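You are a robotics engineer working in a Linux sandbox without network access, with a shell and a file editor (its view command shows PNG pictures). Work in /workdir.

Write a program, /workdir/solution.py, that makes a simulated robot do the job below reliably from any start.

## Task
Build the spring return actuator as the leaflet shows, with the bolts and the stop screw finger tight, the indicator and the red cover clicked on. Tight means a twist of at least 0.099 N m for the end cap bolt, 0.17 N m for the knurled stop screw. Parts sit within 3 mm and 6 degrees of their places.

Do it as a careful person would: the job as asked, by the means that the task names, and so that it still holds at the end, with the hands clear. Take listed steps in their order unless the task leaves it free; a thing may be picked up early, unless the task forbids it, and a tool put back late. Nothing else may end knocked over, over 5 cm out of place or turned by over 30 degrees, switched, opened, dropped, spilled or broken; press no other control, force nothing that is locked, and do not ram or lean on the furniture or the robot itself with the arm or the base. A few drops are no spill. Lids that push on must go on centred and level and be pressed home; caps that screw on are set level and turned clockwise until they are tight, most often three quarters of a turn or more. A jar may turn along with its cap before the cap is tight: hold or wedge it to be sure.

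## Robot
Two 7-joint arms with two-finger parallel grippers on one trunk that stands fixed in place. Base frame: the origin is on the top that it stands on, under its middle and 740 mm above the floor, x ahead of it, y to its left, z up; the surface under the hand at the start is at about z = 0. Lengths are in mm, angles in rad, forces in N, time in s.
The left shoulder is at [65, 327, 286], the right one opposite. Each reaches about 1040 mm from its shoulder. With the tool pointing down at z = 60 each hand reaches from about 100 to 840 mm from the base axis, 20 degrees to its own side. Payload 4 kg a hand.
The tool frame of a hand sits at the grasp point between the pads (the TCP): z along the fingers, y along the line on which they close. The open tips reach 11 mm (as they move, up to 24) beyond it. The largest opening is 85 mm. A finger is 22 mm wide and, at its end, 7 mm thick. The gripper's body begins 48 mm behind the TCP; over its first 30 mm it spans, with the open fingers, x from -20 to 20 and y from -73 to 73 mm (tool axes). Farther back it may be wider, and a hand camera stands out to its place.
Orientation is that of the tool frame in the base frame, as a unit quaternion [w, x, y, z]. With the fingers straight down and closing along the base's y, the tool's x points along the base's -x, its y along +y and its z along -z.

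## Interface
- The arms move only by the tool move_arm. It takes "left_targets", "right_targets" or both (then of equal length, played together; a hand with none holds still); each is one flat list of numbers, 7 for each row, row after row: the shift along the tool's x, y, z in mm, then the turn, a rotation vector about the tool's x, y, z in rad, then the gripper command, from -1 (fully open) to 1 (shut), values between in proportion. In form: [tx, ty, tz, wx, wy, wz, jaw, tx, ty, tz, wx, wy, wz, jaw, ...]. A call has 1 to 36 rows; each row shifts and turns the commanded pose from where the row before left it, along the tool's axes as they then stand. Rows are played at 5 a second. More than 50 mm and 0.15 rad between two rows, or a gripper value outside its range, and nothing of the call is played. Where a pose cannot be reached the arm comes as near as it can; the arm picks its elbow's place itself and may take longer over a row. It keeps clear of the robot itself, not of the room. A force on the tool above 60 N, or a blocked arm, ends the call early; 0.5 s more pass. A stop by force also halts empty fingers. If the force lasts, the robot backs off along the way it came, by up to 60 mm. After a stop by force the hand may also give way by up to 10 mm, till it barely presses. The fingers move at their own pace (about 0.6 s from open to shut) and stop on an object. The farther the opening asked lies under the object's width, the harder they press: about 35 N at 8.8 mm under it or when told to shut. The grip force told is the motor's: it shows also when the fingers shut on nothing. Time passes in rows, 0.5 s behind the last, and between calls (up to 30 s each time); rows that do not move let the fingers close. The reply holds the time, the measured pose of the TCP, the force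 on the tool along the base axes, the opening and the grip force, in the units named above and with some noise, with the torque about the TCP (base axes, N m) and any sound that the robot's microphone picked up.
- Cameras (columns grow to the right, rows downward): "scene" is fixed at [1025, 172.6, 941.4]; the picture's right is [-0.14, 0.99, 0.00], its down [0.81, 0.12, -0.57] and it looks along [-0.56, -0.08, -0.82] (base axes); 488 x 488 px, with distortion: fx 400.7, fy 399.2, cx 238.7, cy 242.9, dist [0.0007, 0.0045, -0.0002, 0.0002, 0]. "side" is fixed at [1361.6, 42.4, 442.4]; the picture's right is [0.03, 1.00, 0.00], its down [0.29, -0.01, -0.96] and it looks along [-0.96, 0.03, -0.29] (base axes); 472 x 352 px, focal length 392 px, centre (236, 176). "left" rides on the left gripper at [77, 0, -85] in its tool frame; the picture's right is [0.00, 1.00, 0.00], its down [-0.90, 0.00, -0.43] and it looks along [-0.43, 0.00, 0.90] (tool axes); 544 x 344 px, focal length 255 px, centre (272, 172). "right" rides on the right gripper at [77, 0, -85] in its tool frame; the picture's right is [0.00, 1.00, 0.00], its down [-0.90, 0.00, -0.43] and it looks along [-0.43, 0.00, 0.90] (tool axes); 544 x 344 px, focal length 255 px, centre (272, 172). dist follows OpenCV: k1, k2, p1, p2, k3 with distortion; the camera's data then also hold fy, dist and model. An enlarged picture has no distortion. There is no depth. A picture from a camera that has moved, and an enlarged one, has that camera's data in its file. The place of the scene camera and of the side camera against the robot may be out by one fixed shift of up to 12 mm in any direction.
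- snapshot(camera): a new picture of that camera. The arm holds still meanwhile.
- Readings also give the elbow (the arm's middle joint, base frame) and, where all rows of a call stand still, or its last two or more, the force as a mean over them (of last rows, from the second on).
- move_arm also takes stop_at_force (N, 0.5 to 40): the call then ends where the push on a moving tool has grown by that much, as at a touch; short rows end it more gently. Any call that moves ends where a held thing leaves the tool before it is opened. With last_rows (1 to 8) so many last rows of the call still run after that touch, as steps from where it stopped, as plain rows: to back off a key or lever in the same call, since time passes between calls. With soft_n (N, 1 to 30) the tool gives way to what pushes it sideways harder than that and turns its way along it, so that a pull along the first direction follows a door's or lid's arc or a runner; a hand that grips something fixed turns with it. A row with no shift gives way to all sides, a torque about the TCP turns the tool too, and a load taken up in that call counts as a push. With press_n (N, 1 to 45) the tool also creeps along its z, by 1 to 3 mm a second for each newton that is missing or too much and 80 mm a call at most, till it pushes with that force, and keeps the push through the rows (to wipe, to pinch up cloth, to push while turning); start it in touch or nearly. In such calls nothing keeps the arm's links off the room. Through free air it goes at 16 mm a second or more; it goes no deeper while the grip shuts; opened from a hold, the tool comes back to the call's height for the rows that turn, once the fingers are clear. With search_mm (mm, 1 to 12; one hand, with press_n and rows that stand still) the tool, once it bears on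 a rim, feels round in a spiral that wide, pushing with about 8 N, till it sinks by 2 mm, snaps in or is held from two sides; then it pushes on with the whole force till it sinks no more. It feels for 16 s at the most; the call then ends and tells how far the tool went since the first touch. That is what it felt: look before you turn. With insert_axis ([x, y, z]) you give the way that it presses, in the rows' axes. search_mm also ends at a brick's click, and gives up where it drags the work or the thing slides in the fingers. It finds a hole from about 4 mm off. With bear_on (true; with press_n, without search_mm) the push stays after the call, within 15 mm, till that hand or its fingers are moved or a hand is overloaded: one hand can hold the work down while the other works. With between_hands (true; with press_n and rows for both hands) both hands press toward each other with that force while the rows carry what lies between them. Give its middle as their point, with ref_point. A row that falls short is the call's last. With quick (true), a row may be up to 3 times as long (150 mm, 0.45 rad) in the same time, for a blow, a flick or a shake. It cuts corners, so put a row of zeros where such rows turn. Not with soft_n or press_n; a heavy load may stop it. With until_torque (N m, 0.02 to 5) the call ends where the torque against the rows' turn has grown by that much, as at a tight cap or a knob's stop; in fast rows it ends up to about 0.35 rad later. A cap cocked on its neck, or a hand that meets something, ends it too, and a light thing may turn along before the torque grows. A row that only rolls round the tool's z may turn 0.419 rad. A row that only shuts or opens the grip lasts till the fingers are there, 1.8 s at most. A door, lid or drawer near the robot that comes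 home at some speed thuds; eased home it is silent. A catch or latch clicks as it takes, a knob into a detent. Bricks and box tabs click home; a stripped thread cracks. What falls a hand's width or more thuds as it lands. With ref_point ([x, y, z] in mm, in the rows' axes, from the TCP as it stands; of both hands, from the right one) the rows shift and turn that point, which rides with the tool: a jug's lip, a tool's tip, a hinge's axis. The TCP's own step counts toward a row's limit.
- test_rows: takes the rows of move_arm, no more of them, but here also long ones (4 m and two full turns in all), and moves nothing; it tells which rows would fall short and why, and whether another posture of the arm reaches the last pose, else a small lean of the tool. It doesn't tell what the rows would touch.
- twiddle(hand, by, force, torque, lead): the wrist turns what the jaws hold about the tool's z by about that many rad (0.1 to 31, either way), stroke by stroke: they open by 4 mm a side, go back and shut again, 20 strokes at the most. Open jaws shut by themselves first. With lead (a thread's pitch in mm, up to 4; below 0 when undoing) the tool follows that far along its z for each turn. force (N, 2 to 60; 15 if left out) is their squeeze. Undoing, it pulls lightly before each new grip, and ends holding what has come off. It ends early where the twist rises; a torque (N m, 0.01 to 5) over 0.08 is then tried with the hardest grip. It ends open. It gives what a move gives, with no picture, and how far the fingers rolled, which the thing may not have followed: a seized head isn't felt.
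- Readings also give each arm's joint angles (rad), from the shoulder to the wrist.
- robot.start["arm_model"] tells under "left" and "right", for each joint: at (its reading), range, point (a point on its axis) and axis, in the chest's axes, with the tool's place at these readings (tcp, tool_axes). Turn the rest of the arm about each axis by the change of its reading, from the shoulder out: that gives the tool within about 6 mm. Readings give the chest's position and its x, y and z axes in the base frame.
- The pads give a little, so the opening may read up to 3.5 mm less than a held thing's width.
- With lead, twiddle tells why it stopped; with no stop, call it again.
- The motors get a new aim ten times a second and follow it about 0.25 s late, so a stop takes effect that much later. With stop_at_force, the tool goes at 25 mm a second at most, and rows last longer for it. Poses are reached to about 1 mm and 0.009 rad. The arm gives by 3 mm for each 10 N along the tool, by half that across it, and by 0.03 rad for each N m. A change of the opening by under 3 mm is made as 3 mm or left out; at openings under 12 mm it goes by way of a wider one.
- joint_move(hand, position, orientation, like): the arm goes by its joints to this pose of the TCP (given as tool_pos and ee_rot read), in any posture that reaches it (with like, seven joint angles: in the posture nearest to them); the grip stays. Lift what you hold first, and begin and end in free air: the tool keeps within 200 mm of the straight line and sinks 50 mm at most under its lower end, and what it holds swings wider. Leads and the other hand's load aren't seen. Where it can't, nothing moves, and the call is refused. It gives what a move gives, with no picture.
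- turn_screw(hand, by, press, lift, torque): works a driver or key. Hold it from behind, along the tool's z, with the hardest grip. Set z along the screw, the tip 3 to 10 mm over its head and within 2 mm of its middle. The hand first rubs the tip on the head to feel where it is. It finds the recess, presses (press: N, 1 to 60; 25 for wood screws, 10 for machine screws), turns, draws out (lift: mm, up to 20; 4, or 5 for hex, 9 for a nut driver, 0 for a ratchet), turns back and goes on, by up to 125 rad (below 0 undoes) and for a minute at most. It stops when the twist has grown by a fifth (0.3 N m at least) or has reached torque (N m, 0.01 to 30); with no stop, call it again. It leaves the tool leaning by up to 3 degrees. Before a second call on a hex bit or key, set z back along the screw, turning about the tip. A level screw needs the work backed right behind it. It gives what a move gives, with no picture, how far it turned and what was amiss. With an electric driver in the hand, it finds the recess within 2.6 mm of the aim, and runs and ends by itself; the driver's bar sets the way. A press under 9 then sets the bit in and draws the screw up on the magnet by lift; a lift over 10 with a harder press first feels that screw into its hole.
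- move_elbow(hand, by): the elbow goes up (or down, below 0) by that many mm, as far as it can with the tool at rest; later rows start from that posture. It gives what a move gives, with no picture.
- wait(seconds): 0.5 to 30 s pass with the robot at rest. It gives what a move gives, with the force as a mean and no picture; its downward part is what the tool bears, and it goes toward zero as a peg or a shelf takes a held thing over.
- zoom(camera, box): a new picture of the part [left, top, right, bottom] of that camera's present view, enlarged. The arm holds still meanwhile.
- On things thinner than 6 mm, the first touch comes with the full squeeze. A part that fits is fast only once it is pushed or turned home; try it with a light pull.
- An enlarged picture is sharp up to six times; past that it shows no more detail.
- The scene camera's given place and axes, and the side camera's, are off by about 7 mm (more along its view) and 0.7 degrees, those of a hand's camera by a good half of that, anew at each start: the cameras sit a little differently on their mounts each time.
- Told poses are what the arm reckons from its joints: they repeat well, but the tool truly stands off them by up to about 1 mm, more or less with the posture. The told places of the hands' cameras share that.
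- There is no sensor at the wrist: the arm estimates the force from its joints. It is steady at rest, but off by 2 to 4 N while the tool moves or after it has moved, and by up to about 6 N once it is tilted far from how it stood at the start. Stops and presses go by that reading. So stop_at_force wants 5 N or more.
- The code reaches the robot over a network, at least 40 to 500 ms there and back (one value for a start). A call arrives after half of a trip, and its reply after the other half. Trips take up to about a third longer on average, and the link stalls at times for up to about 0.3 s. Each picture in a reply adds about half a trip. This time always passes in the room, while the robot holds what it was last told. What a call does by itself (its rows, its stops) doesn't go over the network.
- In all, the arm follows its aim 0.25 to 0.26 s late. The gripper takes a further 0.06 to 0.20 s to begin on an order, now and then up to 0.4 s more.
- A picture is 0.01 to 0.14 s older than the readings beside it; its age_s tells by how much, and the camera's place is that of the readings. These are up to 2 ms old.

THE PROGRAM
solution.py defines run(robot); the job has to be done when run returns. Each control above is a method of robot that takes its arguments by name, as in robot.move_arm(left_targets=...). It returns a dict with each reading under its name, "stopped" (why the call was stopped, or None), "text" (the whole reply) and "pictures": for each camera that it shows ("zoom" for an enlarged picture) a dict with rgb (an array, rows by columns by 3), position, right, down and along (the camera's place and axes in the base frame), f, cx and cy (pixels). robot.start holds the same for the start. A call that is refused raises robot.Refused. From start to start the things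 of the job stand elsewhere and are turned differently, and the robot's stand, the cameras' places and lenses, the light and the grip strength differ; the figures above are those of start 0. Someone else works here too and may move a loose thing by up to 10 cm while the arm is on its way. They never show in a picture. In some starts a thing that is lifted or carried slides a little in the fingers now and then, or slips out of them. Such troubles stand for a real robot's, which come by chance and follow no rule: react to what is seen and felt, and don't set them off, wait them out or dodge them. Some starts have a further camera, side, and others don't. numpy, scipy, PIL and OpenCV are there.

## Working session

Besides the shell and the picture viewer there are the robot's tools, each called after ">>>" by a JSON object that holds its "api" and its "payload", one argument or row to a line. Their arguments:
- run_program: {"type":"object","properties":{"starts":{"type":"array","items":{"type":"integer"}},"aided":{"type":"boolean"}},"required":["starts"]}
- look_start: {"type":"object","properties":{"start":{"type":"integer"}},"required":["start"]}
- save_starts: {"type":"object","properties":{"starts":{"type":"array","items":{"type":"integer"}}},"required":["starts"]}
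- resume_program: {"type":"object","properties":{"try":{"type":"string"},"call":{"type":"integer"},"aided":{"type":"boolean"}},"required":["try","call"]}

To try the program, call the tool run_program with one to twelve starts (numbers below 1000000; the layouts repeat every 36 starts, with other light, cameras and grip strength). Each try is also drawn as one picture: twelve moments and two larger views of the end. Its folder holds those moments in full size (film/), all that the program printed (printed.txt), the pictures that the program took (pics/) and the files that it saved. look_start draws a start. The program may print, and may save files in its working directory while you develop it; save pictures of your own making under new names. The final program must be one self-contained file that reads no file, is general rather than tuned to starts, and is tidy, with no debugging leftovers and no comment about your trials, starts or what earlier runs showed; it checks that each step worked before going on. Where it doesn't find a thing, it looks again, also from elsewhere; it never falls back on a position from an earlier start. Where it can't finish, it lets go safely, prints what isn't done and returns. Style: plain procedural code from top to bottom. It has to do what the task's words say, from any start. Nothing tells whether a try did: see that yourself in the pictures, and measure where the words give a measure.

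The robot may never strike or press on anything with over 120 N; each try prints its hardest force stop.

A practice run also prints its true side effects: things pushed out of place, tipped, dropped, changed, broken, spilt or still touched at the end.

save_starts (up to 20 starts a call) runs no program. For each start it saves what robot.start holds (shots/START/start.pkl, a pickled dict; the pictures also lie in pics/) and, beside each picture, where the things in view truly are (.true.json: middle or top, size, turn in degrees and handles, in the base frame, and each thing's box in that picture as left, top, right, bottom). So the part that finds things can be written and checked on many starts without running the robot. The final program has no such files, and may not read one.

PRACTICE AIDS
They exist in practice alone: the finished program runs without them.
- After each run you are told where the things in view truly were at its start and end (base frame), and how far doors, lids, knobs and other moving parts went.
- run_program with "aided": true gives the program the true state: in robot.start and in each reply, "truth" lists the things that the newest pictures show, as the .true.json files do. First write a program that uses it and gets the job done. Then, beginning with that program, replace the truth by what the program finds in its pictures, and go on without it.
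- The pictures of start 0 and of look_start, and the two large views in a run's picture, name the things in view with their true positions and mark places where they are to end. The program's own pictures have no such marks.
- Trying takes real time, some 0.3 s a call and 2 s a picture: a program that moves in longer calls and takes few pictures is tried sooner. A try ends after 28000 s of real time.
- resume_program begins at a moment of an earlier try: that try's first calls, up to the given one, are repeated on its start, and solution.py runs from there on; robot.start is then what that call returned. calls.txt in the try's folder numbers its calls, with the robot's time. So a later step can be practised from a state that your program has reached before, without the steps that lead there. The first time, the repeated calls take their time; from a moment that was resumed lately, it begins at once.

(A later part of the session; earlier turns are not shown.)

```bash
cd /workdir; cat src/10_base.py src/20_shapes.py
```

```text
import collections
import functools
import itertools

import cv2
import numpy as np
from scipy import ndimage
from scipy.optimize import least_squares
from scipy.spatial.transform import Rotation

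# ---------------------------------------------------------------- geometry

EX, EY, EZ = np.eye(3)
S = {}  # what the program knows: newest readings, calibration, places of things


class Trouble(Exception):
    """A step that could not be done."""


class DeadEnd(Trouble):
    """A trouble that another try would not mend."""


def vec(*values):
    return np.array(values, float)


def unit(v):
    return np.asarray(v, float) / np.linalg.norm(v)


def turn(rotvec):
    return cv2.Rodrigues(np.asarray(rotvec, float))[0]


def rotvec(R):
    return Rotation.from_matrix(R).as_rotvec()


def about(axis, degrees):
    return turn(axis * np.radians(degrees))


def heading(degrees):
    return about(EZ, degrees) @ EX


def azimuth(v):
    return np.degrees(np.arctan2(v[1], v[0]))


def angle_between(a, b):
    return np.degrees(np.arccos(np.clip(unit(a) @ unit(b), -1, 1)))


def wrap(angle, period=360.0):
    return (angle + period / 2) % period - period / 2


def frame(z, x):
    """Axes with the given z, and x as near the given one as can be."""
    z = unit(z)
    x = unit(x - z * (x @ z))
    return np.column_stack([x, np.cross(z, x), z])


def compose(a, b):
    return a[0] + a[1] @ b[0], a[1] @ b[1]


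def inverse(a):
    return -a[1].T @ a[0], a[1].T


def moved(pose, shift):
    return pose[0] + shift, pose[1]


def tool_down(az, lean=0.0):
    """Fingers down, the camera's side towards az; a lean points the fingers away from that side."""
    return frame(-EZ, heading(az)) @ about(EY, -lean)


# ---------------------------------------------------------------- the arms

HAND, HELPER = "left", "right"  # one hand looks and carries; the other can push head-on at the side of the body
SHOULDER = {"left": vec(60, 330, 285.6), "right": vec(60, -330, 285.6)}
JOINT_SIGNS = {"left": vec(-1, 1, 1, 1, 1, 1, 1), "right": vec(1, 1, -1, 1, -1, 1, -1)}
JOINT_LIMITS = vec(3.054, 2.199, 3.054, 2.53, 3.054, 2.042, 3.054)
UPPER_ARM, FOREARM, HAND_LENGTH = 420.8, 314.4, 309.5
CAMERA_PLACE, CAMERA_AXIS = vec(77, 0, -84), unit([-0.431, 0, 0.902])
EIGHTHS = np.linspace(0, 1, 9)[:, None]


def arm_points(hand, joints):
    """Elbow, wrist and tool pose at these joint angles."""
    R, reached = np.eye(3), [SHOULDER[hand]]
    for k, angle in enumerate(JOINT_SIGNS[hand] * joints):
        R = R @ turn((EY if k % 2 else EZ) * angle)
        if k % 2:
            reached.append(reached[-1] + R[:, 2] * (UPPER_ARM, FOREARM, HAND_LENGTH)[k // 2])
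    return reached[1], reached[2], (reached[3], R @ about(EZ, 180))


def each_posture(hand, pose):
    """The elbow-up postures that reach a pose, each as (cost, joint angles)."""
    span = pose[0] - pose[1][:, 2] * HAND_LENGTH - SHOULDER[hand]
    d = np.linalg.norm(span)
    if not 270 < d < UPPER_ARM + FOREARM - 8:
        return
    along = (UPPER_ARM ** 2 - FOREARM ** 2 + d * d) / (2 * d)
    out = np.sqrt(UPPER_ARM ** 2 - along ** 2)
    up = frame(span, EZ)[:, 0]
    for swivel in (0, -15, 15, -30, 30, -45, 45, -60, 60):
        upper = span / d * along + about(span / d, swivel) @ up * out
        lean = np.arccos(upper[2] / UPPER_ARM)
        first = np.arctan2(upper[1], upper[0])
        if upper[:2] @ span[:2] < 0:
            first, lean = wrap(first + np.pi, 2 * np.pi), -lean
        links = SHOULDER[hand] + np.concatenate([EIGHTHS * upper, upper + EIGHTHS * (span - upper)])
        to_trunk = np.hypot(links[:, 0], links[:, 1]).min()
        if to_trunk < 95 or ((links[:, 0] < 0) & (np.abs(links[:, 1]) < 100)).any():
            continue
        R = turn(EZ * first) @ turn(EY * lean)
        fore = R.T @ (span - upper)
        third, fourth = np.arctan2(fore[1], fore[0]), np.arccos(fore[2] / FOREARM)
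        W = (R @ turn(EZ * third) @ turn(EY * fourth)).T @ pose[1] @ about(EZ, 180)
        joints = JOINT_SIGNS[hand] * vec(first, lean, third, fourth, np.arctan2(W[1, 2], W[0, 2]),
                                         np.arccos(np.clip(W[2, 2], -1, 1)), np.arctan2(W[2, 1], -W[2, 0]))
        room = JOINT_LIMITS - np.abs(joints)
        if room.min() > 0.06:
            cost = (swivel / 40) ** 2 + np.sum(np.maximum(0, 0.4 - room) ** 2) * 20 + max(0, 135 - to_trunk) / 12
            cost += 8 * max(0, 0.45 - joints[5]) + 8 * max(0, 0.55 - fourth)
            yield cost + 0.3 * joints[4] ** 2 + 0.12 * joints[6] ** 2, joints


def postures(hand, pose):
    return sorted(each_posture(hand, pose), key=lambda entry: entry[0])


def reachable(hand, pose):
    return any(each_posture(hand, pose))


def call(name, **arguments):
    reply = getattr(S["robot"], name)(**arguments)
    S["now"].update({key: value for key, value in reply.items() if key != "pictures"})
    S["heard"] += " ".join(row for row in reply["text"].splitlines() if row.startswith("heard"))
    return reply


def tool(hand):
    w, x, y, z = S["now"][hand + "_ee_rot"]
    return vec(*S["now"][hand + "_tool_pos"]), Rotation.from_quat([x, y, z, w]).as_matrix()


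def opening(hand):
    return S["now"][hand + "_width"]


def force(hand):
    return vec(*S["now"][hand + "_ft_force"])


def joint_angles(hand):
    return vec(*S["now"][hand + "_joint angles"])


def tip_reach(width):
    """How far the finger tips stand beyond the TCP at an opening."""
    return np.sqrt(57.5 ** 2 - (width / 2 - 5.5) ** 2) - 33.0


def rows_between(start, end, step=45.0, twist=0.14):
    spin = rotvec(start[1].T @ end[1])
    n = int(max(1, np.ceil(np.linalg.norm(end[0] - start[0]) / step), np.ceil(np.linalg.norm(spin) / twist)))
    return [[*((start[1] @ turn(spin * k / n)).T @ (end[0] - start[0]) / n), *(spin / n)] for k in range(n)]


def play(hand, rows, **options):
    """Plays rows, and keeps track of the commanded pose."""
    for first in range(0, len(rows), 36):
        some = rows[first:first + 36]
        flat = [float(value) for row in some for value in (*row, S["jaw"][hand])]
        reply = call("move_arm", **{hand + "_targets": flat}, **options)
        for row in some:
            S["aim"][hand] = compose(S["aim"][hand], (vec(*row[:3]), turn(row[3:])))
        if reply["stopped"] or "press_n" in options or "soft_n" in options:
            S["aim"][hand] = tool(hand)
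        if reply["stopped"]:
            break
    return reply


def line(hand, *poses, step=45.0, **options):
    """Moves the tool in straight lines through the poses."""
    rows, here = [], S["aim"][hand]
    for pose in poses:
        rows += rows_between(here, pose, step)
        here = pose
    return play(hand, rows, **options)


def set_jaws(hand, width):
    """Drives the fingers to an opening; at 0 they grip with their whole force."""
    S["jaw"][hand] = float(np.clip(1 - 2 * width / 85, -1, 1))
    return play(hand, [[0] * 6])


def by_joints(hand, pose, joints):
    x, y, z, w = Rotation.from_matrix(pose[1]).as_quat().tolist()
    reply = call("joint_move", hand=hand, position=pose[0].tolist(), orientation=[w, x, y, z], like=joints.tolist())
    S["aim"][hand] = tool(hand) if reply["stopped"] else pose
    return reply

# ---------------------------------------------------------------- shapes

def shape(steps=(), holes=(), boxes=(), rings=(), lines=(), solids=(), tube=None, core=(), halo=(), bevel=1.2,
          spacing=1.5):
    """A thing's solids and edges, in its own frame.

    Steps are cylinders (z0, z1, r) on the z axis, holes (x, y, z, r, +1 or -1 as they open up or down), boxes
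    (low corner, high corner, corner radius), rings (z, r), and a tube is (r, thickness). Solids are further boxes
    that show no edges. Core points lie inside the thing's coloured bulk, halo points where its colour has ended.
    """
    circles, lines = [(0, 0, z, r) for z, r in rings], list(lines)
    for z0, z1, r in steps:
        for z, inward in ((z0, 1), (z1, -1)):
            wider = max((other[2] for other in steps if z in other[:2] and other[2] != r), default=0)
            if wider > r + 1:
                circles.append((0, 0, z, r))
            else:
                circles += [(0, 0, z + inward * bevel, r), (0, 0, z, r - bevel)]
    for x, y, z, r, facing in holes:
        circles += [(x, y, z, r + bevel * 0.85), (x, y, z - facing * bevel * 0.85, r)]
    for (x0, y0, z0), (x1, y1, z1), corner in boxes:
        for z in (z0, z1) if z1 - z0 > 12 else (z1,):
            lines += [((x0 + corner, y, z), (x1 - corner, y, z)) for y in (y0, y1)]
            lines += [((x, y0 + corner, z), (x, y1 - corner, z)) for x in (x0, x1)]
        if corner == 0:
            lines += [((x, y, z0), (x, y, z1)) for x in (x0, x1) for y in (y0, y1)]
    points, tangents = [np.zeros((0, 3))], [np.zeros((0, 3))]
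    for x, y, z, r in circles:
        a = np.linspace(0, 2 * np.pi, max(20, int(2 * np.pi * r / spacing)), endpoint=False)
        points.append(np.column_stack([x + r * np.cos(a), y + r * np.sin(a), np.full_like(a, z)]))
        tangents.append(np.column_stack([-np.sin(a), np.cos(a), 0 * a]))
    for a, b in lines:
        a, b = vec(*a), vec(*b)
        n = max(2, int(np.linalg.norm(b - a) / spacing))
        points.append(a + np.outer((np.arange(n) + 0.5) / n, b - a))
        tangents.append(np.tile(unit(b - a), (n, 1)))
    form = {"points": np.concatenate(points), "tangents": np.concatenate(tangents), "steps": list(steps),
            "holes": list(holes), "boxes": [(vec(*box[0]), vec(*box[1])) for box in (*boxes, *solids)],
            "tube": tube, "core": vec(*core), "halo": vec(*halo).reshape(-1, 3), "bevel": bevel, "spacing": spacing}
    form["skin"] = np.concatenate([form["points"], circle(tube[0], 90) if tube else np.zeros((0, 3))])
    form["hulls"] = [np.concatenate([circle(r, 16, z0), circle(r, 16, z1)]) for z0, z1, r in steps]
    form["hulls"] += [np.array(list(itertools.product(*zip(lo, hi)))) for lo, hi in form["boxes"]]
    form["corners"] = np.concatenate(form["hulls"] or [form["skin"] - tube[1] / 2 * EZ])
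    form["size"] = np.linalg.norm(form["corners"], axis=1).max() + 3
    form["middle"] = (form["corners"].min(0) + form["corners"].max(0)) / 2
    form["radius"] = np.linalg.norm(form["corners"] - form["middle"], axis=1).max()
    return form


def circle(r, n, z=0.0, first=0.0):
    return np.array([r * heading(first + 360 * k / n) + z * EZ for k in range(n)])


def box_distance(over):
    """Distance from a box, given by how much a point overshoots it along each axis."""
    return np.linalg.norm(np.maximum(over, 0), axis=-1) + np.minimum(over.max(-1), 0)


def distance(form, pose, X):
    """How far points lie from the solids of a thing (below 0 inside them)."""
    P = (X - pose[0]) @ pose[1]
    out = np.hypot(P[..., 0], P[..., 1])
    gaps = [box_distance(np.stack([out - r, np.abs(P[..., 2] - (z0 + z1) / 2) - (z1 - z0) / 2], -1))
            for z0, z1, r in form["steps"]]
    gaps += [box_distance(np.abs(P - (lo + hi) / 2) - (hi - lo) / 2) for lo, hi in form["boxes"]]
    if form["tube"]:
        gaps.append(np.hypot(out - form["tube"][0], P[..., 2]) - form["tube"][1] / 2)
    return np.min(gaps, axis=0)


def hidden(form, pose, X, eye):
    """Which of the points X the solids of a thing hide from the eye."""
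    slack = 0.2 + 0.5 * form["bevel"]
    P = (X - pose[0]) @ pose[1]
    D = (eye - pose[0]) @ pose[1] - P
    D[np.abs(D) < 1e-9] = 1e-9
    hit = np.zeros(len(X), bool)
    a, b, c = (D[:, :2] ** 2).sum(1), (P[:, :2] * D[:, :2]).sum(1), (P[:, :2] ** 2).sum(1)
    for z0, z1, r in form["steps"]:
        low, high = (z0 + 0.1 - P[:, 2]) / D[:, 2], (z1 - 0.1 - P[:, 2]) / D[:, 2]
        square = b * b - a * (c - (r - 0.1) ** 2)
        root = np.sqrt(np.maximum(square, 0))
        enter = np.maximum((-b - root) / a, np.minimum(low, high))
        leave = np.minimum((-b + root) / a, np.maximum(low, high))
        hit |= (square > 0) & ((np.minimum(leave, 1) - np.maximum(enter, 0)) * np.sqrt(a + D[:, 2] ** 2) > 2 * slack)
    for lo, hi in form["boxes"]:
        low, high = (lo + 0.1 - P) / D, (hi - 0.1 - P) / D
        enter, leave = np.minimum(low, high).max(1), np.maximum(low, high).min(1)
        hit |= (np.minimum(leave, 1) - np.maximum(enter, 0)) * np.linalg.norm(D, axis=1) > 2 * slack
    return hit


def covered(X, eye, solids):
    """The share of the points X that some solids, each a (form, pose), hide from the eye."""
    return np.mean(np.any([hidden(form, pose, X, eye) for form, pose in solids], axis=0))


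def slab(length, width, height, corner=5):
    return (-length / 2, -width / 2, 0), (length / 2, width / 2, height), corner


def holder(length, width, height, walls=(), rails=()):
    """A dark plate that parts are laid out on."""
    rim = np.array([(x, y, 0) for x in (-1, -0.5, 0, 0.5, 1) for y in (-1, 0, 1) if 1 in (abs(x), abs(y))])
    inner, outer = (rim * (length / 2 + more, width / 2 + more, 0) + height * EZ for more in (-5, 6))
    return shape(boxes=[slab(length, width, height, 4), *walls], solids=rails, core=[*inner, height * EZ],
                 halo=outer, bevel=0.3, spacing=4.0)


def shaft(*heights):
    return [(0, 0, z) for z in heights]


# Each part's z points back out of the assembly. The body's x points at the upper rack, its -y out of the side hole.
BOLT_PLACES = circle(36 * np.sqrt(2), 4, first=45)
POCKETS = circle(25, 6)
HEXAGON = circle(7.5, 6, first=30)
BODY_TOP, CAP_TOP, SHAFT_HEIGHT = 150.0, 190.0, 100.0
# The light side faces of the open fingers' pads, in the tool frame.
PAD_FACES = vec(*[[(11.4, side * y, z) for y, z in ((43.7, -26.9), (48.9, -26.9), (48.9, 7.4), (43.7, 7.4))]
                  for side in (-1, 1)])
FORMS = {
    "body": shape(boxes=[((-48, -48, 138), (48, 48, 150), 12)], solids=[((-48, -48, 0), (48, 48, 150))],
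                  rings=[(154.8, 37.5), (155.1, 39.8)], holes=[(x, y, 150, 4.05, 1) for x, y, _ in BOLT_PLACES],
                  core=[*circle(44, 8, 150), *circle(47, 4, 150, 22), *circle(47, 4, 150, 68), *circle(58, 4, 150, 45)],
                  halo=[*circle(20, 8, 150), *circle(56, 4, 150)], bevel=0.05),
    "foot": shape(solids=[((-82, -67, 0), (82, 67, 10)), ((-72, -11, 0), (72, 11, 50))]
                  + [((x - 8, y - 8, 0), (x + 8, y + 8, 18)) for x in (-72, 72) for y in (-55, 55)]),
    "unseen": shape(solids=[((-200, -600, 0), (1000, 900, 270))]),
    "litter": shape(solids=[((-200, -600, 0), (1000, 900, 45))]),
    "leaflet": shape(boxes=[((-210, -150, -4), (210, 150, 0), 0)], solids=[((-218, -150, -200), (218, 150, -4))],
                     spacing=6.0, bevel=0.3,
                     core=[(x, y, 0) for x in range(-200, 201, 80) for y in (-140, -50, 50, 140)],
                     halo=[(x, -165, 0) for x in range(-200, 201, 80)]
                     + [(x, y, 0) for x in (-225, 225) for y in (-120, -40, 40, 120)]),
    "tray": holder(224, 140, 6),
    "rack": holder(224, 40, 21),
    "spring plate": holder(132, 90, 10),
    "seal plate": holder(104, 104, 4, rails=[((x - 3, -48, 0), (x + 3, 48, 15)) for x in (-20, 20)]
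                         + [((-48, y - 3, 0), (48, y + 3, 15)) for y in (-20, 20)]),
    "piston holder": holder(84, 92, 6, [((-30, y - 6, 0), (30, y + 6, 60), 0) for y in (-24, 24)]),
    "washer stand": holder(44, 44, 4, [((-4, -17, 0), (4, 17, 14), 0)]),
    "pads": shape(lines=[(face[k - 1], face[k]) for face in PAD_FACES for k in range(4)],
                  solids=[((0, 0, -60), (1, 1, -59))], spacing=0.7),
    "side hole": shape(solids=[((-1, -1, -9), (1, 1, -8))], holes=[(0, 0, 0, 13.3, 1)], bevel=1.0),
    "pinion": shape([(-61, -31, 8.8), (-31, -1, 13), (-1, 18, 12.85), (18, 51, 8.8), (51, 61, 5.7)],
                    core=shaft(-55, -45, -35, 5, 12, 25, 35, 45)),
    "bush": shape([(-11, 0.5, 12.9), (0.5, 11, 16.7)], [(0, 0, 11, 9.1, 1), (0, 0, -11, 9.1, -1)],
                  core=[*circle(13, 6, 6), *circle(11, 6, -5)]),
    "collar": shape([(-4, 4, 14.7)], [(0, 0, 4, 9.1, 1), (0, 0, -4, 9.1, -1)], core=circle(12, 10)),
    "indicator": shape([(-8, 8, 18.7)], [(0, 0, -8, 6, -1)], core=circle(14, 10),
                       lines=[((-17, y, 8.2), (17, y, 8.2)) for y in (-2.75, 2.75)]),
    "piston": shape([(-16, 0, 37.1), (0, 16, 8)], [(x, y, 0, 8.5, 1) for x, y, _ in POCKETS],
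                    [((16.6, -12.7, -66), (27, 12.7, -16), 0)], [(-8, 37.1), (-12, 37.1)], bevel=1.0, spacing=2.0,
                    core=[*circle(30, 6, -2, 30), *circle(14, 3, -2), (0, 0, 12), (22, 0, -35), (22, 0, -55)]),
    "piston rack": shape(boxes=[((16.6, -12.7, -66), (27, 12.7, -16), 0)], bevel=0.5),
    "piston disc": shape([(-16, 0, 37.1)]),
    "spring": shape([(-19, 19, 7.8)], rings=[(-15.5, 7.8), (15.5, 7.8)], core=[*shaft(-14, -9, -4, 1, 6), *circle(6, 4, -13)],
                    bevel=0.8),
    "seal": shape(tube=(42.6, 4.6), core=circle(42.6, 24), spacing=2.5),
    "end cap": shape([(36, 52, 14.8)], [(0, 0, 52, 11.2, 1), (0, 0, 50.5, 4.8, 1)]
                     + [(x, y, 36, 4.2, 1) for x, y, _ in BOLT_PLACES], [slab(96, 96, 36, 12)],
                     core=[*circle(25, 4, 34), *circle(43, 4, 34), *circle(48, 4, 34, 28), *circle(48, 4, 34, 62)],
                     spacing=2.0),
    "bolt": shape([(-50, 0, 3.6)], solids=[((-6.4, -3.7, 0), (6.4, 3.7, 10)), ((-3, -5.6, 0), (3, 5.6, 10))],
                  lines=[(a + z * EZ, b + z * EZ) for a, b in zip(HEXAGON, np.roll(HEXAGON, 1, 0)) for z in (0, 10)]
                  + [(a, a + 10 * EZ) for a in HEXAGON], core=[*circle(3, 4, 8), (0, 0, 3)], bevel=0.5, spacing=1.2),
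    "washer": shape([(-1.5, 1.5, 10.8)], [(0, 0, 1.5, 5.4, 1), (0, 0, -1.5, 5.4, -1)], core=circle(8, 10), bevel=0.3),
    "stop screw": shape([(-29, 0, 4.7), (0, 12.6, 10.8)], core=[*shaft(-24, -16, -8), *circle(6, 5, 6)], bevel=0.8),
    "cover": shape([(0, 13.7, 14)], [(0, 0, 0, 11.2, -1)], rings=[(15.1, 12.5)], core=[*circle(8, 6, 9), (0, 0, 9)],
                   bevel=0.3),
}
BAR_MARKS = vec(*[(x, y, 8) for x in (-15, -12, -9, 9, 12, 15) for y in (-1.5, 0, 1.5)])

# Colours as (red over green, blue over green, tolerance, least and most brightness): logarithms, with the bench's
# own colour taken as BENCH_COLOUR.
BENCH_COLOUR = vec(150, 120, 90)
COLOURS = {"dark": (0.05, -0.04, 0.14, -9, 0.05), "black": (0.05, -0.1, 0.4, -9, -0.4),
           "metal": (0.05, -0.06, 0.14, -0.05, 9),
           "white": (0.05, -0.1, 0.16, 0.3, 9), "brass": (0.24, -0.76, 0.2, -9, 9), "yellow": (0.08, -0.93, 0.3, 0.15, 9),
           "copper": (0.48, -0.4, 0.13, -9, 9), "orange": (0.66, -0.26, 0.2, -9, 9), "red": (0.95, -0.07, 0.3, -9, 9),
           "blue": (-0.6, 0.36, 0.25, -0.15, 9)}


def tilted(tilt, spin=0.0):
    """The upward direction, in a thing's own frame, when its axis leans by so much."""
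    return about(EZ, spin) @ about(EY, tilt) @ EZ


# For each kind: how many there are, its colour, and the turn about its axis after which it looks the same.
# Then the ways it can rest: which way is up, and how high its lowest point may be.
LOW = (0, 6)
KINDS = {
    "body": (1, "metal", 90, [(EZ, (0,))]),
    "leaflet": (1, "white", 360, [(tilted(58, 90), (-104,))]),
    "end cap": (1, "blue", 90, [(EZ, (0, 12)), (EX, (0,))]),
    "piston": (1, "metal", 360, [(tilted(45), LOW), (tilted(66, 90), (0,)), (tilted(66, -90), (0,)), (EZ, (7,)),
                                 (tilted(79, 180), (0,))]),
    "tray": (1, "dark", 180, [(EZ, (0,))]),
    "rack": (1, "dark", 180, [(EZ, (0,))]),
    "spring plate": (1, "dark", 180, [(EZ, (0,))]),
    "seal plate": (1, "dark", 90, [(EZ, (0,))]),
    "piston holder": (1, "dark", 180, [(EZ, (0,))]),
    "washer stand": (1, "dark", 180, [(EZ, (0,))]),
    "pinion": (1, "metal", 0, [(EX, LOW)]),
    "indicator": (1, "yellow", 180, [(EY, LOW), (EZ, LOW), (-EZ, LOW)]),
    "bush": (1, "white", 0, [(EX, LOW), (EZ, LOW), (-EZ, LOW)]),
    "collar": (1, "brass", 0, [(EX, LOW), (EZ, LOW)]),
    "seal": (1, "orange", 0, [(EZ, (15, 6, 0))]),
    "cover": (1, "red", 0, [(EZ, LOW), (-EZ, LOW), (EX, LOW)]),
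    "spring": (6, "red", 0, [(EZ, LOW), (EX, LOW)]),
    "washer": (1, "copper", 0, [(EZ, (14, 6, 0))]),
    "bolt": (4, "metal", 60, [(EZ, (4,)), (tilted(87), LOW)]),
    "stop screw": (1, "metal", 0, [(EX, LOW), (-EZ, LOW)]),
}
```

```bash
cd /workdir; cat src/30_vision.py src/40_motion.py
```

```text
# ---------------------------------------------------------------- pictures and outlines

def place_camera(pic, error):
    """Puts a picture's camera where it truly is: its told place, corrected by the calibration."""
    pic["at"], pic["axes"] = compose(pic["told"], (error[:3], turn(error[3:])))


def picture(raw, error=np.zeros(6), fingers=()):
    U, _, Vt = np.linalg.svd(np.column_stack([raw["right"], raw["down"], raw["along"]]))
    pic = {"rgb": raw["rgb"].astype(np.float32), "told": (vec(*raw["position"]), U @ Vt), "f": raw["f"],
           "centre": vec(raw["cx"], raw["cy"]) - 0.5, "fingers": list(fingers), "slopes": {}}
    place_camera(pic, error)
    return pic


def project(pic, X):
    Y = (X - pic["at"]) @ pic["axes"]
    return Y[..., :2] / np.maximum(Y[..., 2:], 1.0) * pic["f"] + pic["centre"]


def rays(pic, uv):
    xy = (np.asarray(uv, float) - pic["centre"]) / pic["f"]
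    return np.concatenate([xy, np.ones_like(xy[..., :1])], -1) @ pic["axes"].T


def on_level(pic, uv, z):
    d = rays(pic, uv)
    return pic["at"] + d * (z - pic["at"][2]) / d[..., 2:]


def inside(pic, uv, margin=0):
    height, width = pic["rgb"].shape[:2]
    return (uv.min(-1) >= margin) & (uv[..., 0] <= width - 1 - margin) & (uv[..., 1] <= height - 1 - margin)


def sample(image, uv):
    uv = np.asarray(uv, np.float32)
    flat = uv.reshape(-1, 2)
    padded = np.concatenate([flat, np.zeros((-len(flat) % 256, 2), np.float32)]).reshape(-1, 256, 2)
    values = cv2.remap(image, padded, None, cv2.INTER_LINEAR, borderMode=cv2.BORDER_REPLICATE)
    return values.reshape(-1, *image.shape[2:])[:len(flat)].reshape(uv.shape[:-1] + image.shape[2:])


def slopes(pic, blur):
    """The colour structure tensor (xx, xy, yy) of a picture, evened out between dark and bright."""
    blur = round(float(blur) * 2) / 2
    if blur not in pic["slopes"]:
        smooth = cv2.GaussianBlur(np.sqrt(pic["rgb"] + 12) * 22, (0, 0), max(blur, 0.7))
        gx, gy = (cv2.Sobel(smooth, cv2.CV_32F, dx, 1 - dx) * max(blur, 1.0) / 8 for dx in (1, 0))
        pic["slopes"][blur] = np.dstack([(gx * gx).mean(2), (gx * gy).mean(2), (gy * gy).mean(2)])
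    return pic["slopes"][blur]


def outline(form, pose, pic, blockers=()):
    """Points on the edges of a thing that a picture can show, and their directions, in the thing's own frame."""
    eye = (pic["at"] - pose[0]) @ pose[1]
    points, tangents = [form["points"]], [form["tangents"]]
    for z0, z1, r in form["steps"]:
        if z1 - z0 > 2.5 and np.hypot(*eye[:2]) > 2 * r:
            z = np.linspace(z0 + form["bevel"], z1 - form["bevel"], max(2, int((z1 - z0) / form["spacing"])))
            for side in (-1, 1):
                foot = r * heading(azimuth(eye) + side * np.degrees(np.arccos(r / np.hypot(*eye[:2]))))
                points.append(foot + np.outer(z, EZ))
                tangents.append(np.tile(EZ, (len(z), 1)))
    if form["tube"]:
        middle, along = form["skin"], np.cross(EZ, form["skin"]) / form["tube"][0]
        across = np.cross(along, eye - middle)
        across *= form["tube"][1] / 2 / np.linalg.norm(across, axis=1)[:, None]
        points += [middle + across, middle - across]
        tangents += [along, along]
    points, tangents = np.concatenate(points), np.concatenate(tangents)
    X = points @ pose[1].T + pose[0]
    seen = inside(pic, project(pic, X), 3) & ~hidden(form, pose, X, pic["at"])
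    for other, other_pose in [*pic["fingers"], *blockers]:
        seen &= ~hidden(other, other_pose, X, pic["at"])
    return points[seen], tangents[seen]


def traced(pic, pose, points, tangents):
    """Where outline points fall in a picture, the normals there, and the pixels to a millimetre."""
    X = points @ pose[1].T + pose[0]
    uv = project(pic, X)
    along = project(pic, X + 0.1 * tangents @ pose[1].T) - uv
    normal = along[:, ::-1] * (1, -1) / (np.linalg.norm(along, axis=1)[:, None] + 1e-9)
    return uv, normal, pic["f"] / np.maximum((X - pic["at"]) @ pic["axes"][:, 2], 1.0)


def across_edge(tensor, normal):
    nx, ny = normal[..., 0], normal[..., 1]
    return tensor[..., 0] * nx * nx + 2 * tensor[..., 1] * nx * ny + tensor[..., 2] * ny * ny


def agreement(pic, uv, normal, blur):
    """From -1 to 1: how well the picture's edges run as the outline does."""
    tensor = sample(slopes(pic, blur), uv)
    total = tensor[..., 0] + tensor[..., 2]
    return (2 * across_edge(tensor, normal) - total) / (total + 16.0)


def nearest_edges(pic, uv, normal, reach):
    """How far along each normal the likeliest edge lies (pixels), and a weight for it."""
    steps = np.linspace(-1, 1, 21) * (reach + 1)
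    tensor = sample(slopes(pic, max(1.0, min(reach / 5, 2.5))), uv[:, None] + steps[:, None] * normal[:, None])
    across = across_edge(tensor, normal[:, None])
    strength = np.sqrt(np.maximum(across, 0))
    left, mid, right = strength[:, :-2], strength[:, 1:-1], strength[:, 2:]
    aligned = (across > 0.8 * (tensor[..., 0] + tensor[..., 2]))[:, 1:-1]
    worth = np.where((mid >= left) & (mid > right) & aligned, mid ** 2 / (mid ** 2 + 12.0), 0)
    best = np.argmax(worth * mid ** 0.25 * np.exp(-0.8 * (steps[1:-1] / reach) ** 2), axis=1)
    at = np.arange(len(uv)), best
    fine = 0.5 * (left[at] - right[at]) / np.minimum(left[at] - 2 * mid[at] + right[at], -1e-6)
    return steps[1:-1][best] + np.clip(fine, -0.5, 0.5) * (steps[1] - steps[0]), worth[at]


def freedom(shifts=(), turns=()):
    """The ways a pose may be off: shifts (mm) and turns (degrees), each as long as its likely error."""
    return np.array([[*s, 0, 0, 0] for s in shifts] + [[0, 0, 0, *np.radians(t)] for t in turns], float)


def nudged(pose, twist, centre):
    R = turn(twist[3:])
    return centre + R @ (pose[0] - centre) + twist[:3], R @ pose[1]


def fit_together(members, pics, free, reach=2.0, blockers=(), centre=None):
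    """Draws a rigid group of (form, pose) onto the edges in the pictures.

    Gives the first one's pose, and the share of the outline in sight that lies on an edge.
    """
    x, share, centre = np.zeros(len(free)), 0.0, members[0][1][0] if centre is None else centre
    for rounds, span in enumerate([*np.geomspace(max(reach, 0.4), 0.35, 6), 0.7]):
        if rounds in (0, 3):
            now = [(form, nudged(pose, x @ free, centre)) for form, pose in members]
            outlines = [[outline(form, pose, pic, [*blockers, *now[:k], *now[k + 1:]])
                         for k, (form, pose) in enumerate(now)] for pic in pics]
        A, b, weights, fits = [], [], [], []
        for pic, seen in zip(pics, outlines):
            X = np.concatenate([points @ pose[1].T + pose[0] - centre for (points, _), (_, pose) in zip(seen, members)])
            along = np.concatenate([tangents @ pose[1].T for (_, tangents), (_, pose) in zip(seen, members)])
            if len(X) < 8:
                continue
            group, tried = (nudged((centre, np.eye(3)), x @ free, centre),
                            [nudged((centre, np.eye(3)), x @ free + way * 1e-3, centre) for way in free])
            uv, normal, scale = traced(pic, group, X, along)
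            pixels = max(span * np.median(scale), 1.5)
            offset, weight = nearest_edges(pic, uv, normal, pixels)
            A.append(np.column_stack([((project(pic, X @ R.T + p) - uv) * normal).sum(1) * 1e3
                                      for p, R in tried]) / pixels)
            b.append(offset / pixels)
            weights.append(weight)
            fits.append(np.clip(2 * weight, 0, 1) * (np.abs(offset) < 0.75 * pixels))
        if not A:
            return members[0][1], 0.0
        A, b, weights = np.concatenate(A), np.concatenate(b), np.concatenate(weights)
        share, step = float(np.concatenate(fits).mean()), np.zeros(len(free))
        for _ in range(5):
            w = weights / (1 + ((b - A @ step) / 0.4) ** 2) ** 2
            step = np.linalg.solve((A.T * w) @ A + np.eye(len(free)), (A.T * w) @ b - x)
        x += step
    return nudged(members[0][1], x @ free, centre), share


def fit(form, pose, pics, free, reach=2.0, blockers=(), centre=None):
    return fit_together([(form, pose)], pics, free, reach, blockers, centre)


def scan(form, poses, pics, ways, reach, blockers=(), points_used=150):
    """Tries each pose at a grid of shifts along two ways; gives (score, pose) for each, best first."""
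    step = max(0.8, reach / 8)
    side = np.arange(-np.ceil(reach / step), np.ceil(reach / step) + 1) * step
    shifts = (side[:, None, None] * ways[0] + side[None, :, None] * ways[1]).reshape(-1, 3)
    found = []
    for pose in poses:
        total, count = np.zeros(len(shifts)), 0
        for pic in pics:
            points, tangents = outline(form, pose, pic, blockers)
            if len(points) < 8:
                continue
            keep = np.unique(np.linspace(0, len(points) - 1, points_used).astype(int))
            _, normal, scale = traced(pic, pose, points[keep], tangents[keep])
            uv = project(pic, points[keep] @ pose[1].T + pose[0] + shifts[:, None])
            score = agreement(pic, uv, normal, np.clip(0.45 * step * np.median(scale), 1, 5)) * inside(pic, uv)
            total, count = total + score.mean(1) * len(points), count + len(points)
        found.append((total.max() / max(count, 1), moved(pose, shifts[total.argmax()])))
    return sorted(found, key=lambda entry: -entry[0])


def likeness(rgb, colour):
    """From 0 to 1: how much pixels look like one of the COLOURS."""
    a, b, tolerance, least, most = COLOURS[colour]
    logs = np.log(rgb * S["gain"].astype(np.float32) + 8)
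    off = ((np.clip(logs[..., ::2] - logs[..., 1:2], -1, 1) - np.float32([a, b])) ** 2).sum(-1)
    bright = np.log(np.exp(logs).mean(-1) / 128)
    return np.exp(-0.5 * (off / tolerance ** 2) ** 2) * np.clip(0.5 + 4 * np.minimum(bright - least, most - bright), 0, 1)


def silhouette(pic, solids):
    """Where the solids, each a (form, pose), fall in a picture."""
    mask = np.zeros(pic["rgb"].shape[:2], np.uint8)
    for form, pose in solids:
        for corners in form["hulls"]:
            X = corners @ pose[1].T + pose[0]
            X = X[(X - pic["at"]) @ pic["axes"][:, 2] > 15]
            if len(X) > 2:
                cv2.fillConvexPoly(mask, cv2.convexHull(np.clip(project(pic, X), -8000, 8000).astype(np.int32)), 1)
    return cv2.dilate(mask, np.ones((3, 3), np.uint8)).astype(np.float32)


def shoot(box):
    """An enlarged picture of a part of the hand camera's view."""
    raw = call("zoom", camera=HAND, box=[float(edge) for edge in box])["pictures"]["zoom"]
    return picture(raw, S["camera_error"], [(hand_form(round(opening(HAND))), tool(HAND))])


def look(point, radius):
    """A picture of what lies within a radius of a point, as large as it can be had."""
    camera = compose(compose(tool(HAND), S["view"]["mount"]), (S["camera_error"][:3], turn(S["camera_error"][3:])))
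    x, y, depth = (point - camera[0]) @ camera[1]
    size, scale = S["view"]["size"], S["view"]["f"] / max(depth, 40)
    half = size / 2 * np.clip(2 * radius * scale / size[1], 1 / 5, 1)
    centre = np.clip(size / 2 + vec(x, y) * scale, half, size - half)
    return shoot([*(centre - half), *(centre + half)])


# ---------------------------------------------------------------- getting about

FAR = 40.0  # gaps wider than this are not told apart
POSTS = [(shape([(0, 110, 52), (110, 900, 22)]), (np.zeros(3), np.eye(3)))] + [
    (shape([(0, 400, 52)]), (place * (1, 1, 0), np.eye(3))) for place in SHOULDER.values()]
REST = {"left": (vec(400, 500, 400), tool_down(300)), "right": (vec(110, -820, 400), tool_down(275))}
HIGH_UP = vec(420, 150, 400), tool_down(320)


@functools.lru_cache(None)
def hand_form(width):
    """Boxes round the fingers and their links at an opening, in the tool frame; the pads come first."""
    tip, inner, outer = tip_reach(width), width / 2, 63 + 0.11 * width
    knuckle = inner + 31
    rows = [(11, inner, inner + 6.5, tip - 40, tip), (7, inner + 6.5, inner + 12.5, tip - 40, tip - 8),
            (15, inner, 0.75 * knuckle + 0.25 * outer, tip - 62, tip - 40),
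            (20, 0, 0.35 * knuckle + 0.65 * outer, tip - 80, tip - 62), (20, 0, outer, -105, tip - 80)]
    return shape(solids=[((-x, min(side * y0, side * y1), z0), (x, max(side * y0, side * y1), z1))
                         for x, y0, y1, z0, z1 in rows for side in (-1, 1)])


@functools.lru_cache(None)
def hand_balls(width):
    """Middles and radii of balls that cover the hand, its camera and the wrist."""
    fittings = [(vec(64, -14, -124), vec(100, 14, -86)), (vec(-53, -18, -124), vec(-30, 18, -86)),
                (vec(30, -48, -168), vec(78, 48, -140))]
    balls = [(0, 0, -z, 42) for z in range(135, 320, 30)]
    for k, (lo, hi) in enumerate(hand_form(width)["boxes"] + fittings):
        spacing, radius = ((5.5, 0), (7.5, 0), (16, 4.5))[min(k // 2, 2)]
        grid = np.stack(np.meshgrid(*[np.linspace(a, b, int(np.ceil((b - a) / spacing)) + 1)
                                      for a, b in zip(lo, hi)]), -1).reshape(-1, 3)
        balls += [(*p, radius) for p in grid[((grid == lo) | (grid == hi)).any(1)]]
    return np.array(balls, float)


def others(*left_out):
    """The shapes and poses of all known things but these."""
    return [(FORMS[thing["kind"]], thing["pose"]) for thing in S["things"] if all(thing is not out for out in left_out)]


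def own_parts():
    """The shapes and poses of the parts of the robot that stand still."""
    return POSTS + S["parked arm"]


def gaps(X, radii, obstacles):
    """For each set of balls, its gap to the bench, to each obstacle and to each of the robot's own parts."""
    found, clear = [np.minimum((X[..., 2] - S["bench"] - radii).min(-1), FAR)], np.full(X.shape[:-2], FAR)
    low, high = (X - radii[:, None]).reshape(-1, 3).min(0), (X + radii[:, None]).reshape(-1, 3).max(0)
    for form, pose in obstacles + own_parts():
        corners = form["corners"] @ pose[1].T + pose[0]
        near_low, near_high = corners.min(0) - FAR, corners.max(0) + FAR
        found.append(clear)
        if (near_low < high).all() and (near_high > low).all():
            near = ((X > near_low - radii[:, None]) & (X < near_high + radii[:, None])).all(-1)
            gap = np.full(near.shape, FAR)
            gap[near] = distance(form, pose, X[near]) - np.broadcast_to(radii, near.shape)[near]
            found[-1] = np.minimum(gap.min(-1), FAR)
    return np.stack(found, -1)


def hand_gaps(poses, width, obstacles, load=None):
    """The gaps of the hand at each pose, with the thing that it holds (form, pose in the tool frame)."""
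    balls = hand_balls(round(width))
    if load:
        skin = load[0]["skin"][::max(1, len(load[0]["skin"]) // 80)] @ load[1][1].T + load[1][0]
        balls = np.concatenate([balls, np.column_stack([skin, np.full(len(skin), 2.0)])])
    return gaps(np.array([balls[:, :3] @ R.T + p for p, R in poses]), balls[:, 3], obstacles)


def forearm_gap(hand, postures_tried):
    X = np.array([np.linspace(*arm_points(hand, joints)[:2], 9) for joints in postures_tried])
    return gaps(X, np.full(9, 50.0), others()).min()


def held_load(hand):
    held = S["held"] if hand == HAND else None
    return held and (FORMS[held["kind"]], held["in_hand"])


def nearest_posture(hand, pose, joints):
    found = postures(hand, pose)
    return min(found, key=lambda entry: entry[0] + 3 * np.sum((entry[1] - joints) ** 2))[1] if found else None


def joint_route(hand, start, end):
    """The postures to pass on a move by the joints, or None where it would come too near anything."""
    way = np.linspace(start, end, 25)
    poses = [arm_points(hand, joints)[2] for joints in way]
    wanted = np.minimum(8 + 4 * np.minimum(np.arange(25), np.arange(25)[::-1]), 24)
    obstacles = [*others(), (FORMS["litter"], (np.zeros(3), np.eye(3)))]
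    if (hand_gaps(poses, opening(hand), obstacles, held_load(hand)).min(1) < wanted).any():
        return None
    if forearm_gap(hand, way[::2]) < 5:
        return None
    places = np.array([pose[0] for pose in poses])
    for stride in (24, 12, 8, 6):
        legs = [places[k:k + stride + 1] for k in range(0, 24, stride)]
        if all(np.linalg.norm(leg - np.linspace(leg[0], leg[-1], len(leg)), axis=1).max() < 140
               and leg[:, 2].min() > min(leg[0, 2], leg[-1, 2]) - 30 for leg in legs):
            return list(way[stride::stride])
    return None


def checked(reply):
    """Raises where a move through free air was cut short."""
    if reply["stopped"]:
        raise Trouble(f"a move was cut short ({reply['stopped']})")
    return reply


def plan_way(hand, goal):
    """The lowest safe way to a pose, as (rise at the start, drop at the end, postures between); or None."""
    start, now, found = S["aim"][hand], joint_angles(hand), postures(hand, goal)
    if not found:
        return None
    joints = min(found, key=lambda entry: entry[0] + 0.1 * np.abs(entry[1] - now).max())[1]
    rises = (0, 30, 60, 100, 150, 210, 280, 350)
    ups = [nearest_posture(hand, moved(start, EZ * rise), now) if rise else now for rise in rises]
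    downs = [nearest_posture(hand, moved(goal, EZ * rise), joints) for rise in rises]
    for first, last in sorted(itertools.product(range(8), repeat=2), key=lambda k: 1.2 * rises[k[0]] + rises[k[1]]):
        if ups[first] is not None and downs[last] is not None and np.abs(downs[last] - joints).max() < 1.5:
            route = joint_route(hand, ups[first], downs[last])
            if route:
                return rises[first], rises[last], route
    return None


def follow(hand, way, goal):
    rise, drop, route = way
    if rise:
        checked(line(hand, moved(S["aim"][hand], EZ * rise)))
        route = joint_route(hand, joint_angles(hand), route[-1]) or route
    for passed in route[:-1]:
        checked(by_joints(hand, arm_points(hand, passed)[2], passed))
    checked(by_joints(hand, moved(goal, EZ * drop), route[-1]))
    if drop:
        checked(line(hand, goal))


def draw_clear(hand):
    """Moves the tool a little way in a straight line, up and towards the open middle of the bench, if that is free."""
    here = S["aim"][hand]
    for shift in (unit(HIGH_UP[0] - here[0] + EZ) * 120, EZ * 80):
        poses = [moved(here, shift * share) for share in np.linspace(0.2, 1, 5)]
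        if reachable(hand, poses[-1]) and hand_gaps(poses, opening(hand), others(), held_load(hand)).min() > 10:
            checked(line(hand, poses[-1]))
            return


def travel(hand, goal):
    """Takes the tool to a pose in free air; by way of a place high over the bench where there is no direct way."""
    for attempt in range(4):
        try:
            way = plan_way(hand, goal) if attempt != 2 else None
            detour = None if way else plan_way(hand, HIGH_UP)
            if detour:
                follow(hand, detour, HIGH_UP)
                way = plan_way(hand, goal)
            if way:
                return follow(hand, way, goal)
        except S["robot"].Refused as refusal:
            print(f"Taking another way: {refusal}.")
        draw_clear(hand)
    raise Trouble("no clear way leads to a pose")


def park(hand):
    """Puts an arm out of the other one's way, and counts it among the obstacles."""
    if S["parked"] != hand:
        travel(hand, REST[hand])
        elbow, wrist, _ = arm_points(hand, joint_angles(hand))
        S["parked"] = hand
        S["parked arm"] = [(shape([(-60, np.linalg.norm(b - a) + 60, 70)]), (a, frame(b - a, EX)))
                           for a, b in ((SHOULDER[hand], elbow), (elbow, wrist), (wrist, REST[hand][0]))]


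def view_pose(point, az, lean, away):
    """The tool pose from which the hand's camera looks at a point from so far away."""
    R = tool_down(az, lean)
    return point - R @ (CAMERA_PLACE + CAMERA_AXIS * away), R


def visit(pose):
    """Goes to a pose for taking pictures, if that is safe, and opens the fingers out of their way; tells if it did."""
    found = postures(HAND, pose)
    if not found or found[0][0] > 6 or any(np.linalg.norm(pose[0] - place) < 50 for place in S["bumped"]):
        return False
    if hand_gaps([pose], 85, others()).min() < 20 or forearm_gap(HAND, [found[0][1]]) < 10:
        return False
    way = plan_way(HAND, pose)
    if way is None:
        return False
    try:
        follow(HAND, way, pose)
    except S["robot"].Refused:
        return False
    except Trouble:
        S["bumped"].append(pose[0])
        raise
    if opening(HAND) < 80:
        set_jaws(HAND, 85)
    return True


def begin(robot):
    S.clear()
    S.update(robot=robot, now={key: value for key, value in robot.start.items() if key != "pictures"}, heard="",
             things=[], held=None, bench=0.0, camera_error=np.zeros(6), jaw=dict.fromkeys(SHOULDER, -1.0),
             parked=None, bumped=[])
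    S["aim"], S["parked arm"] = {hand: tool(hand) for hand in SHOULDER}, []
    pic = picture(robot.start["pictures"][HAND])
    S["view"] = {"mount": compose(inverse(tool(HAND)), pic["told"]), "f": pic["f"],
                 "size": vec(*pic["rgb"].shape[1::-1])}
```

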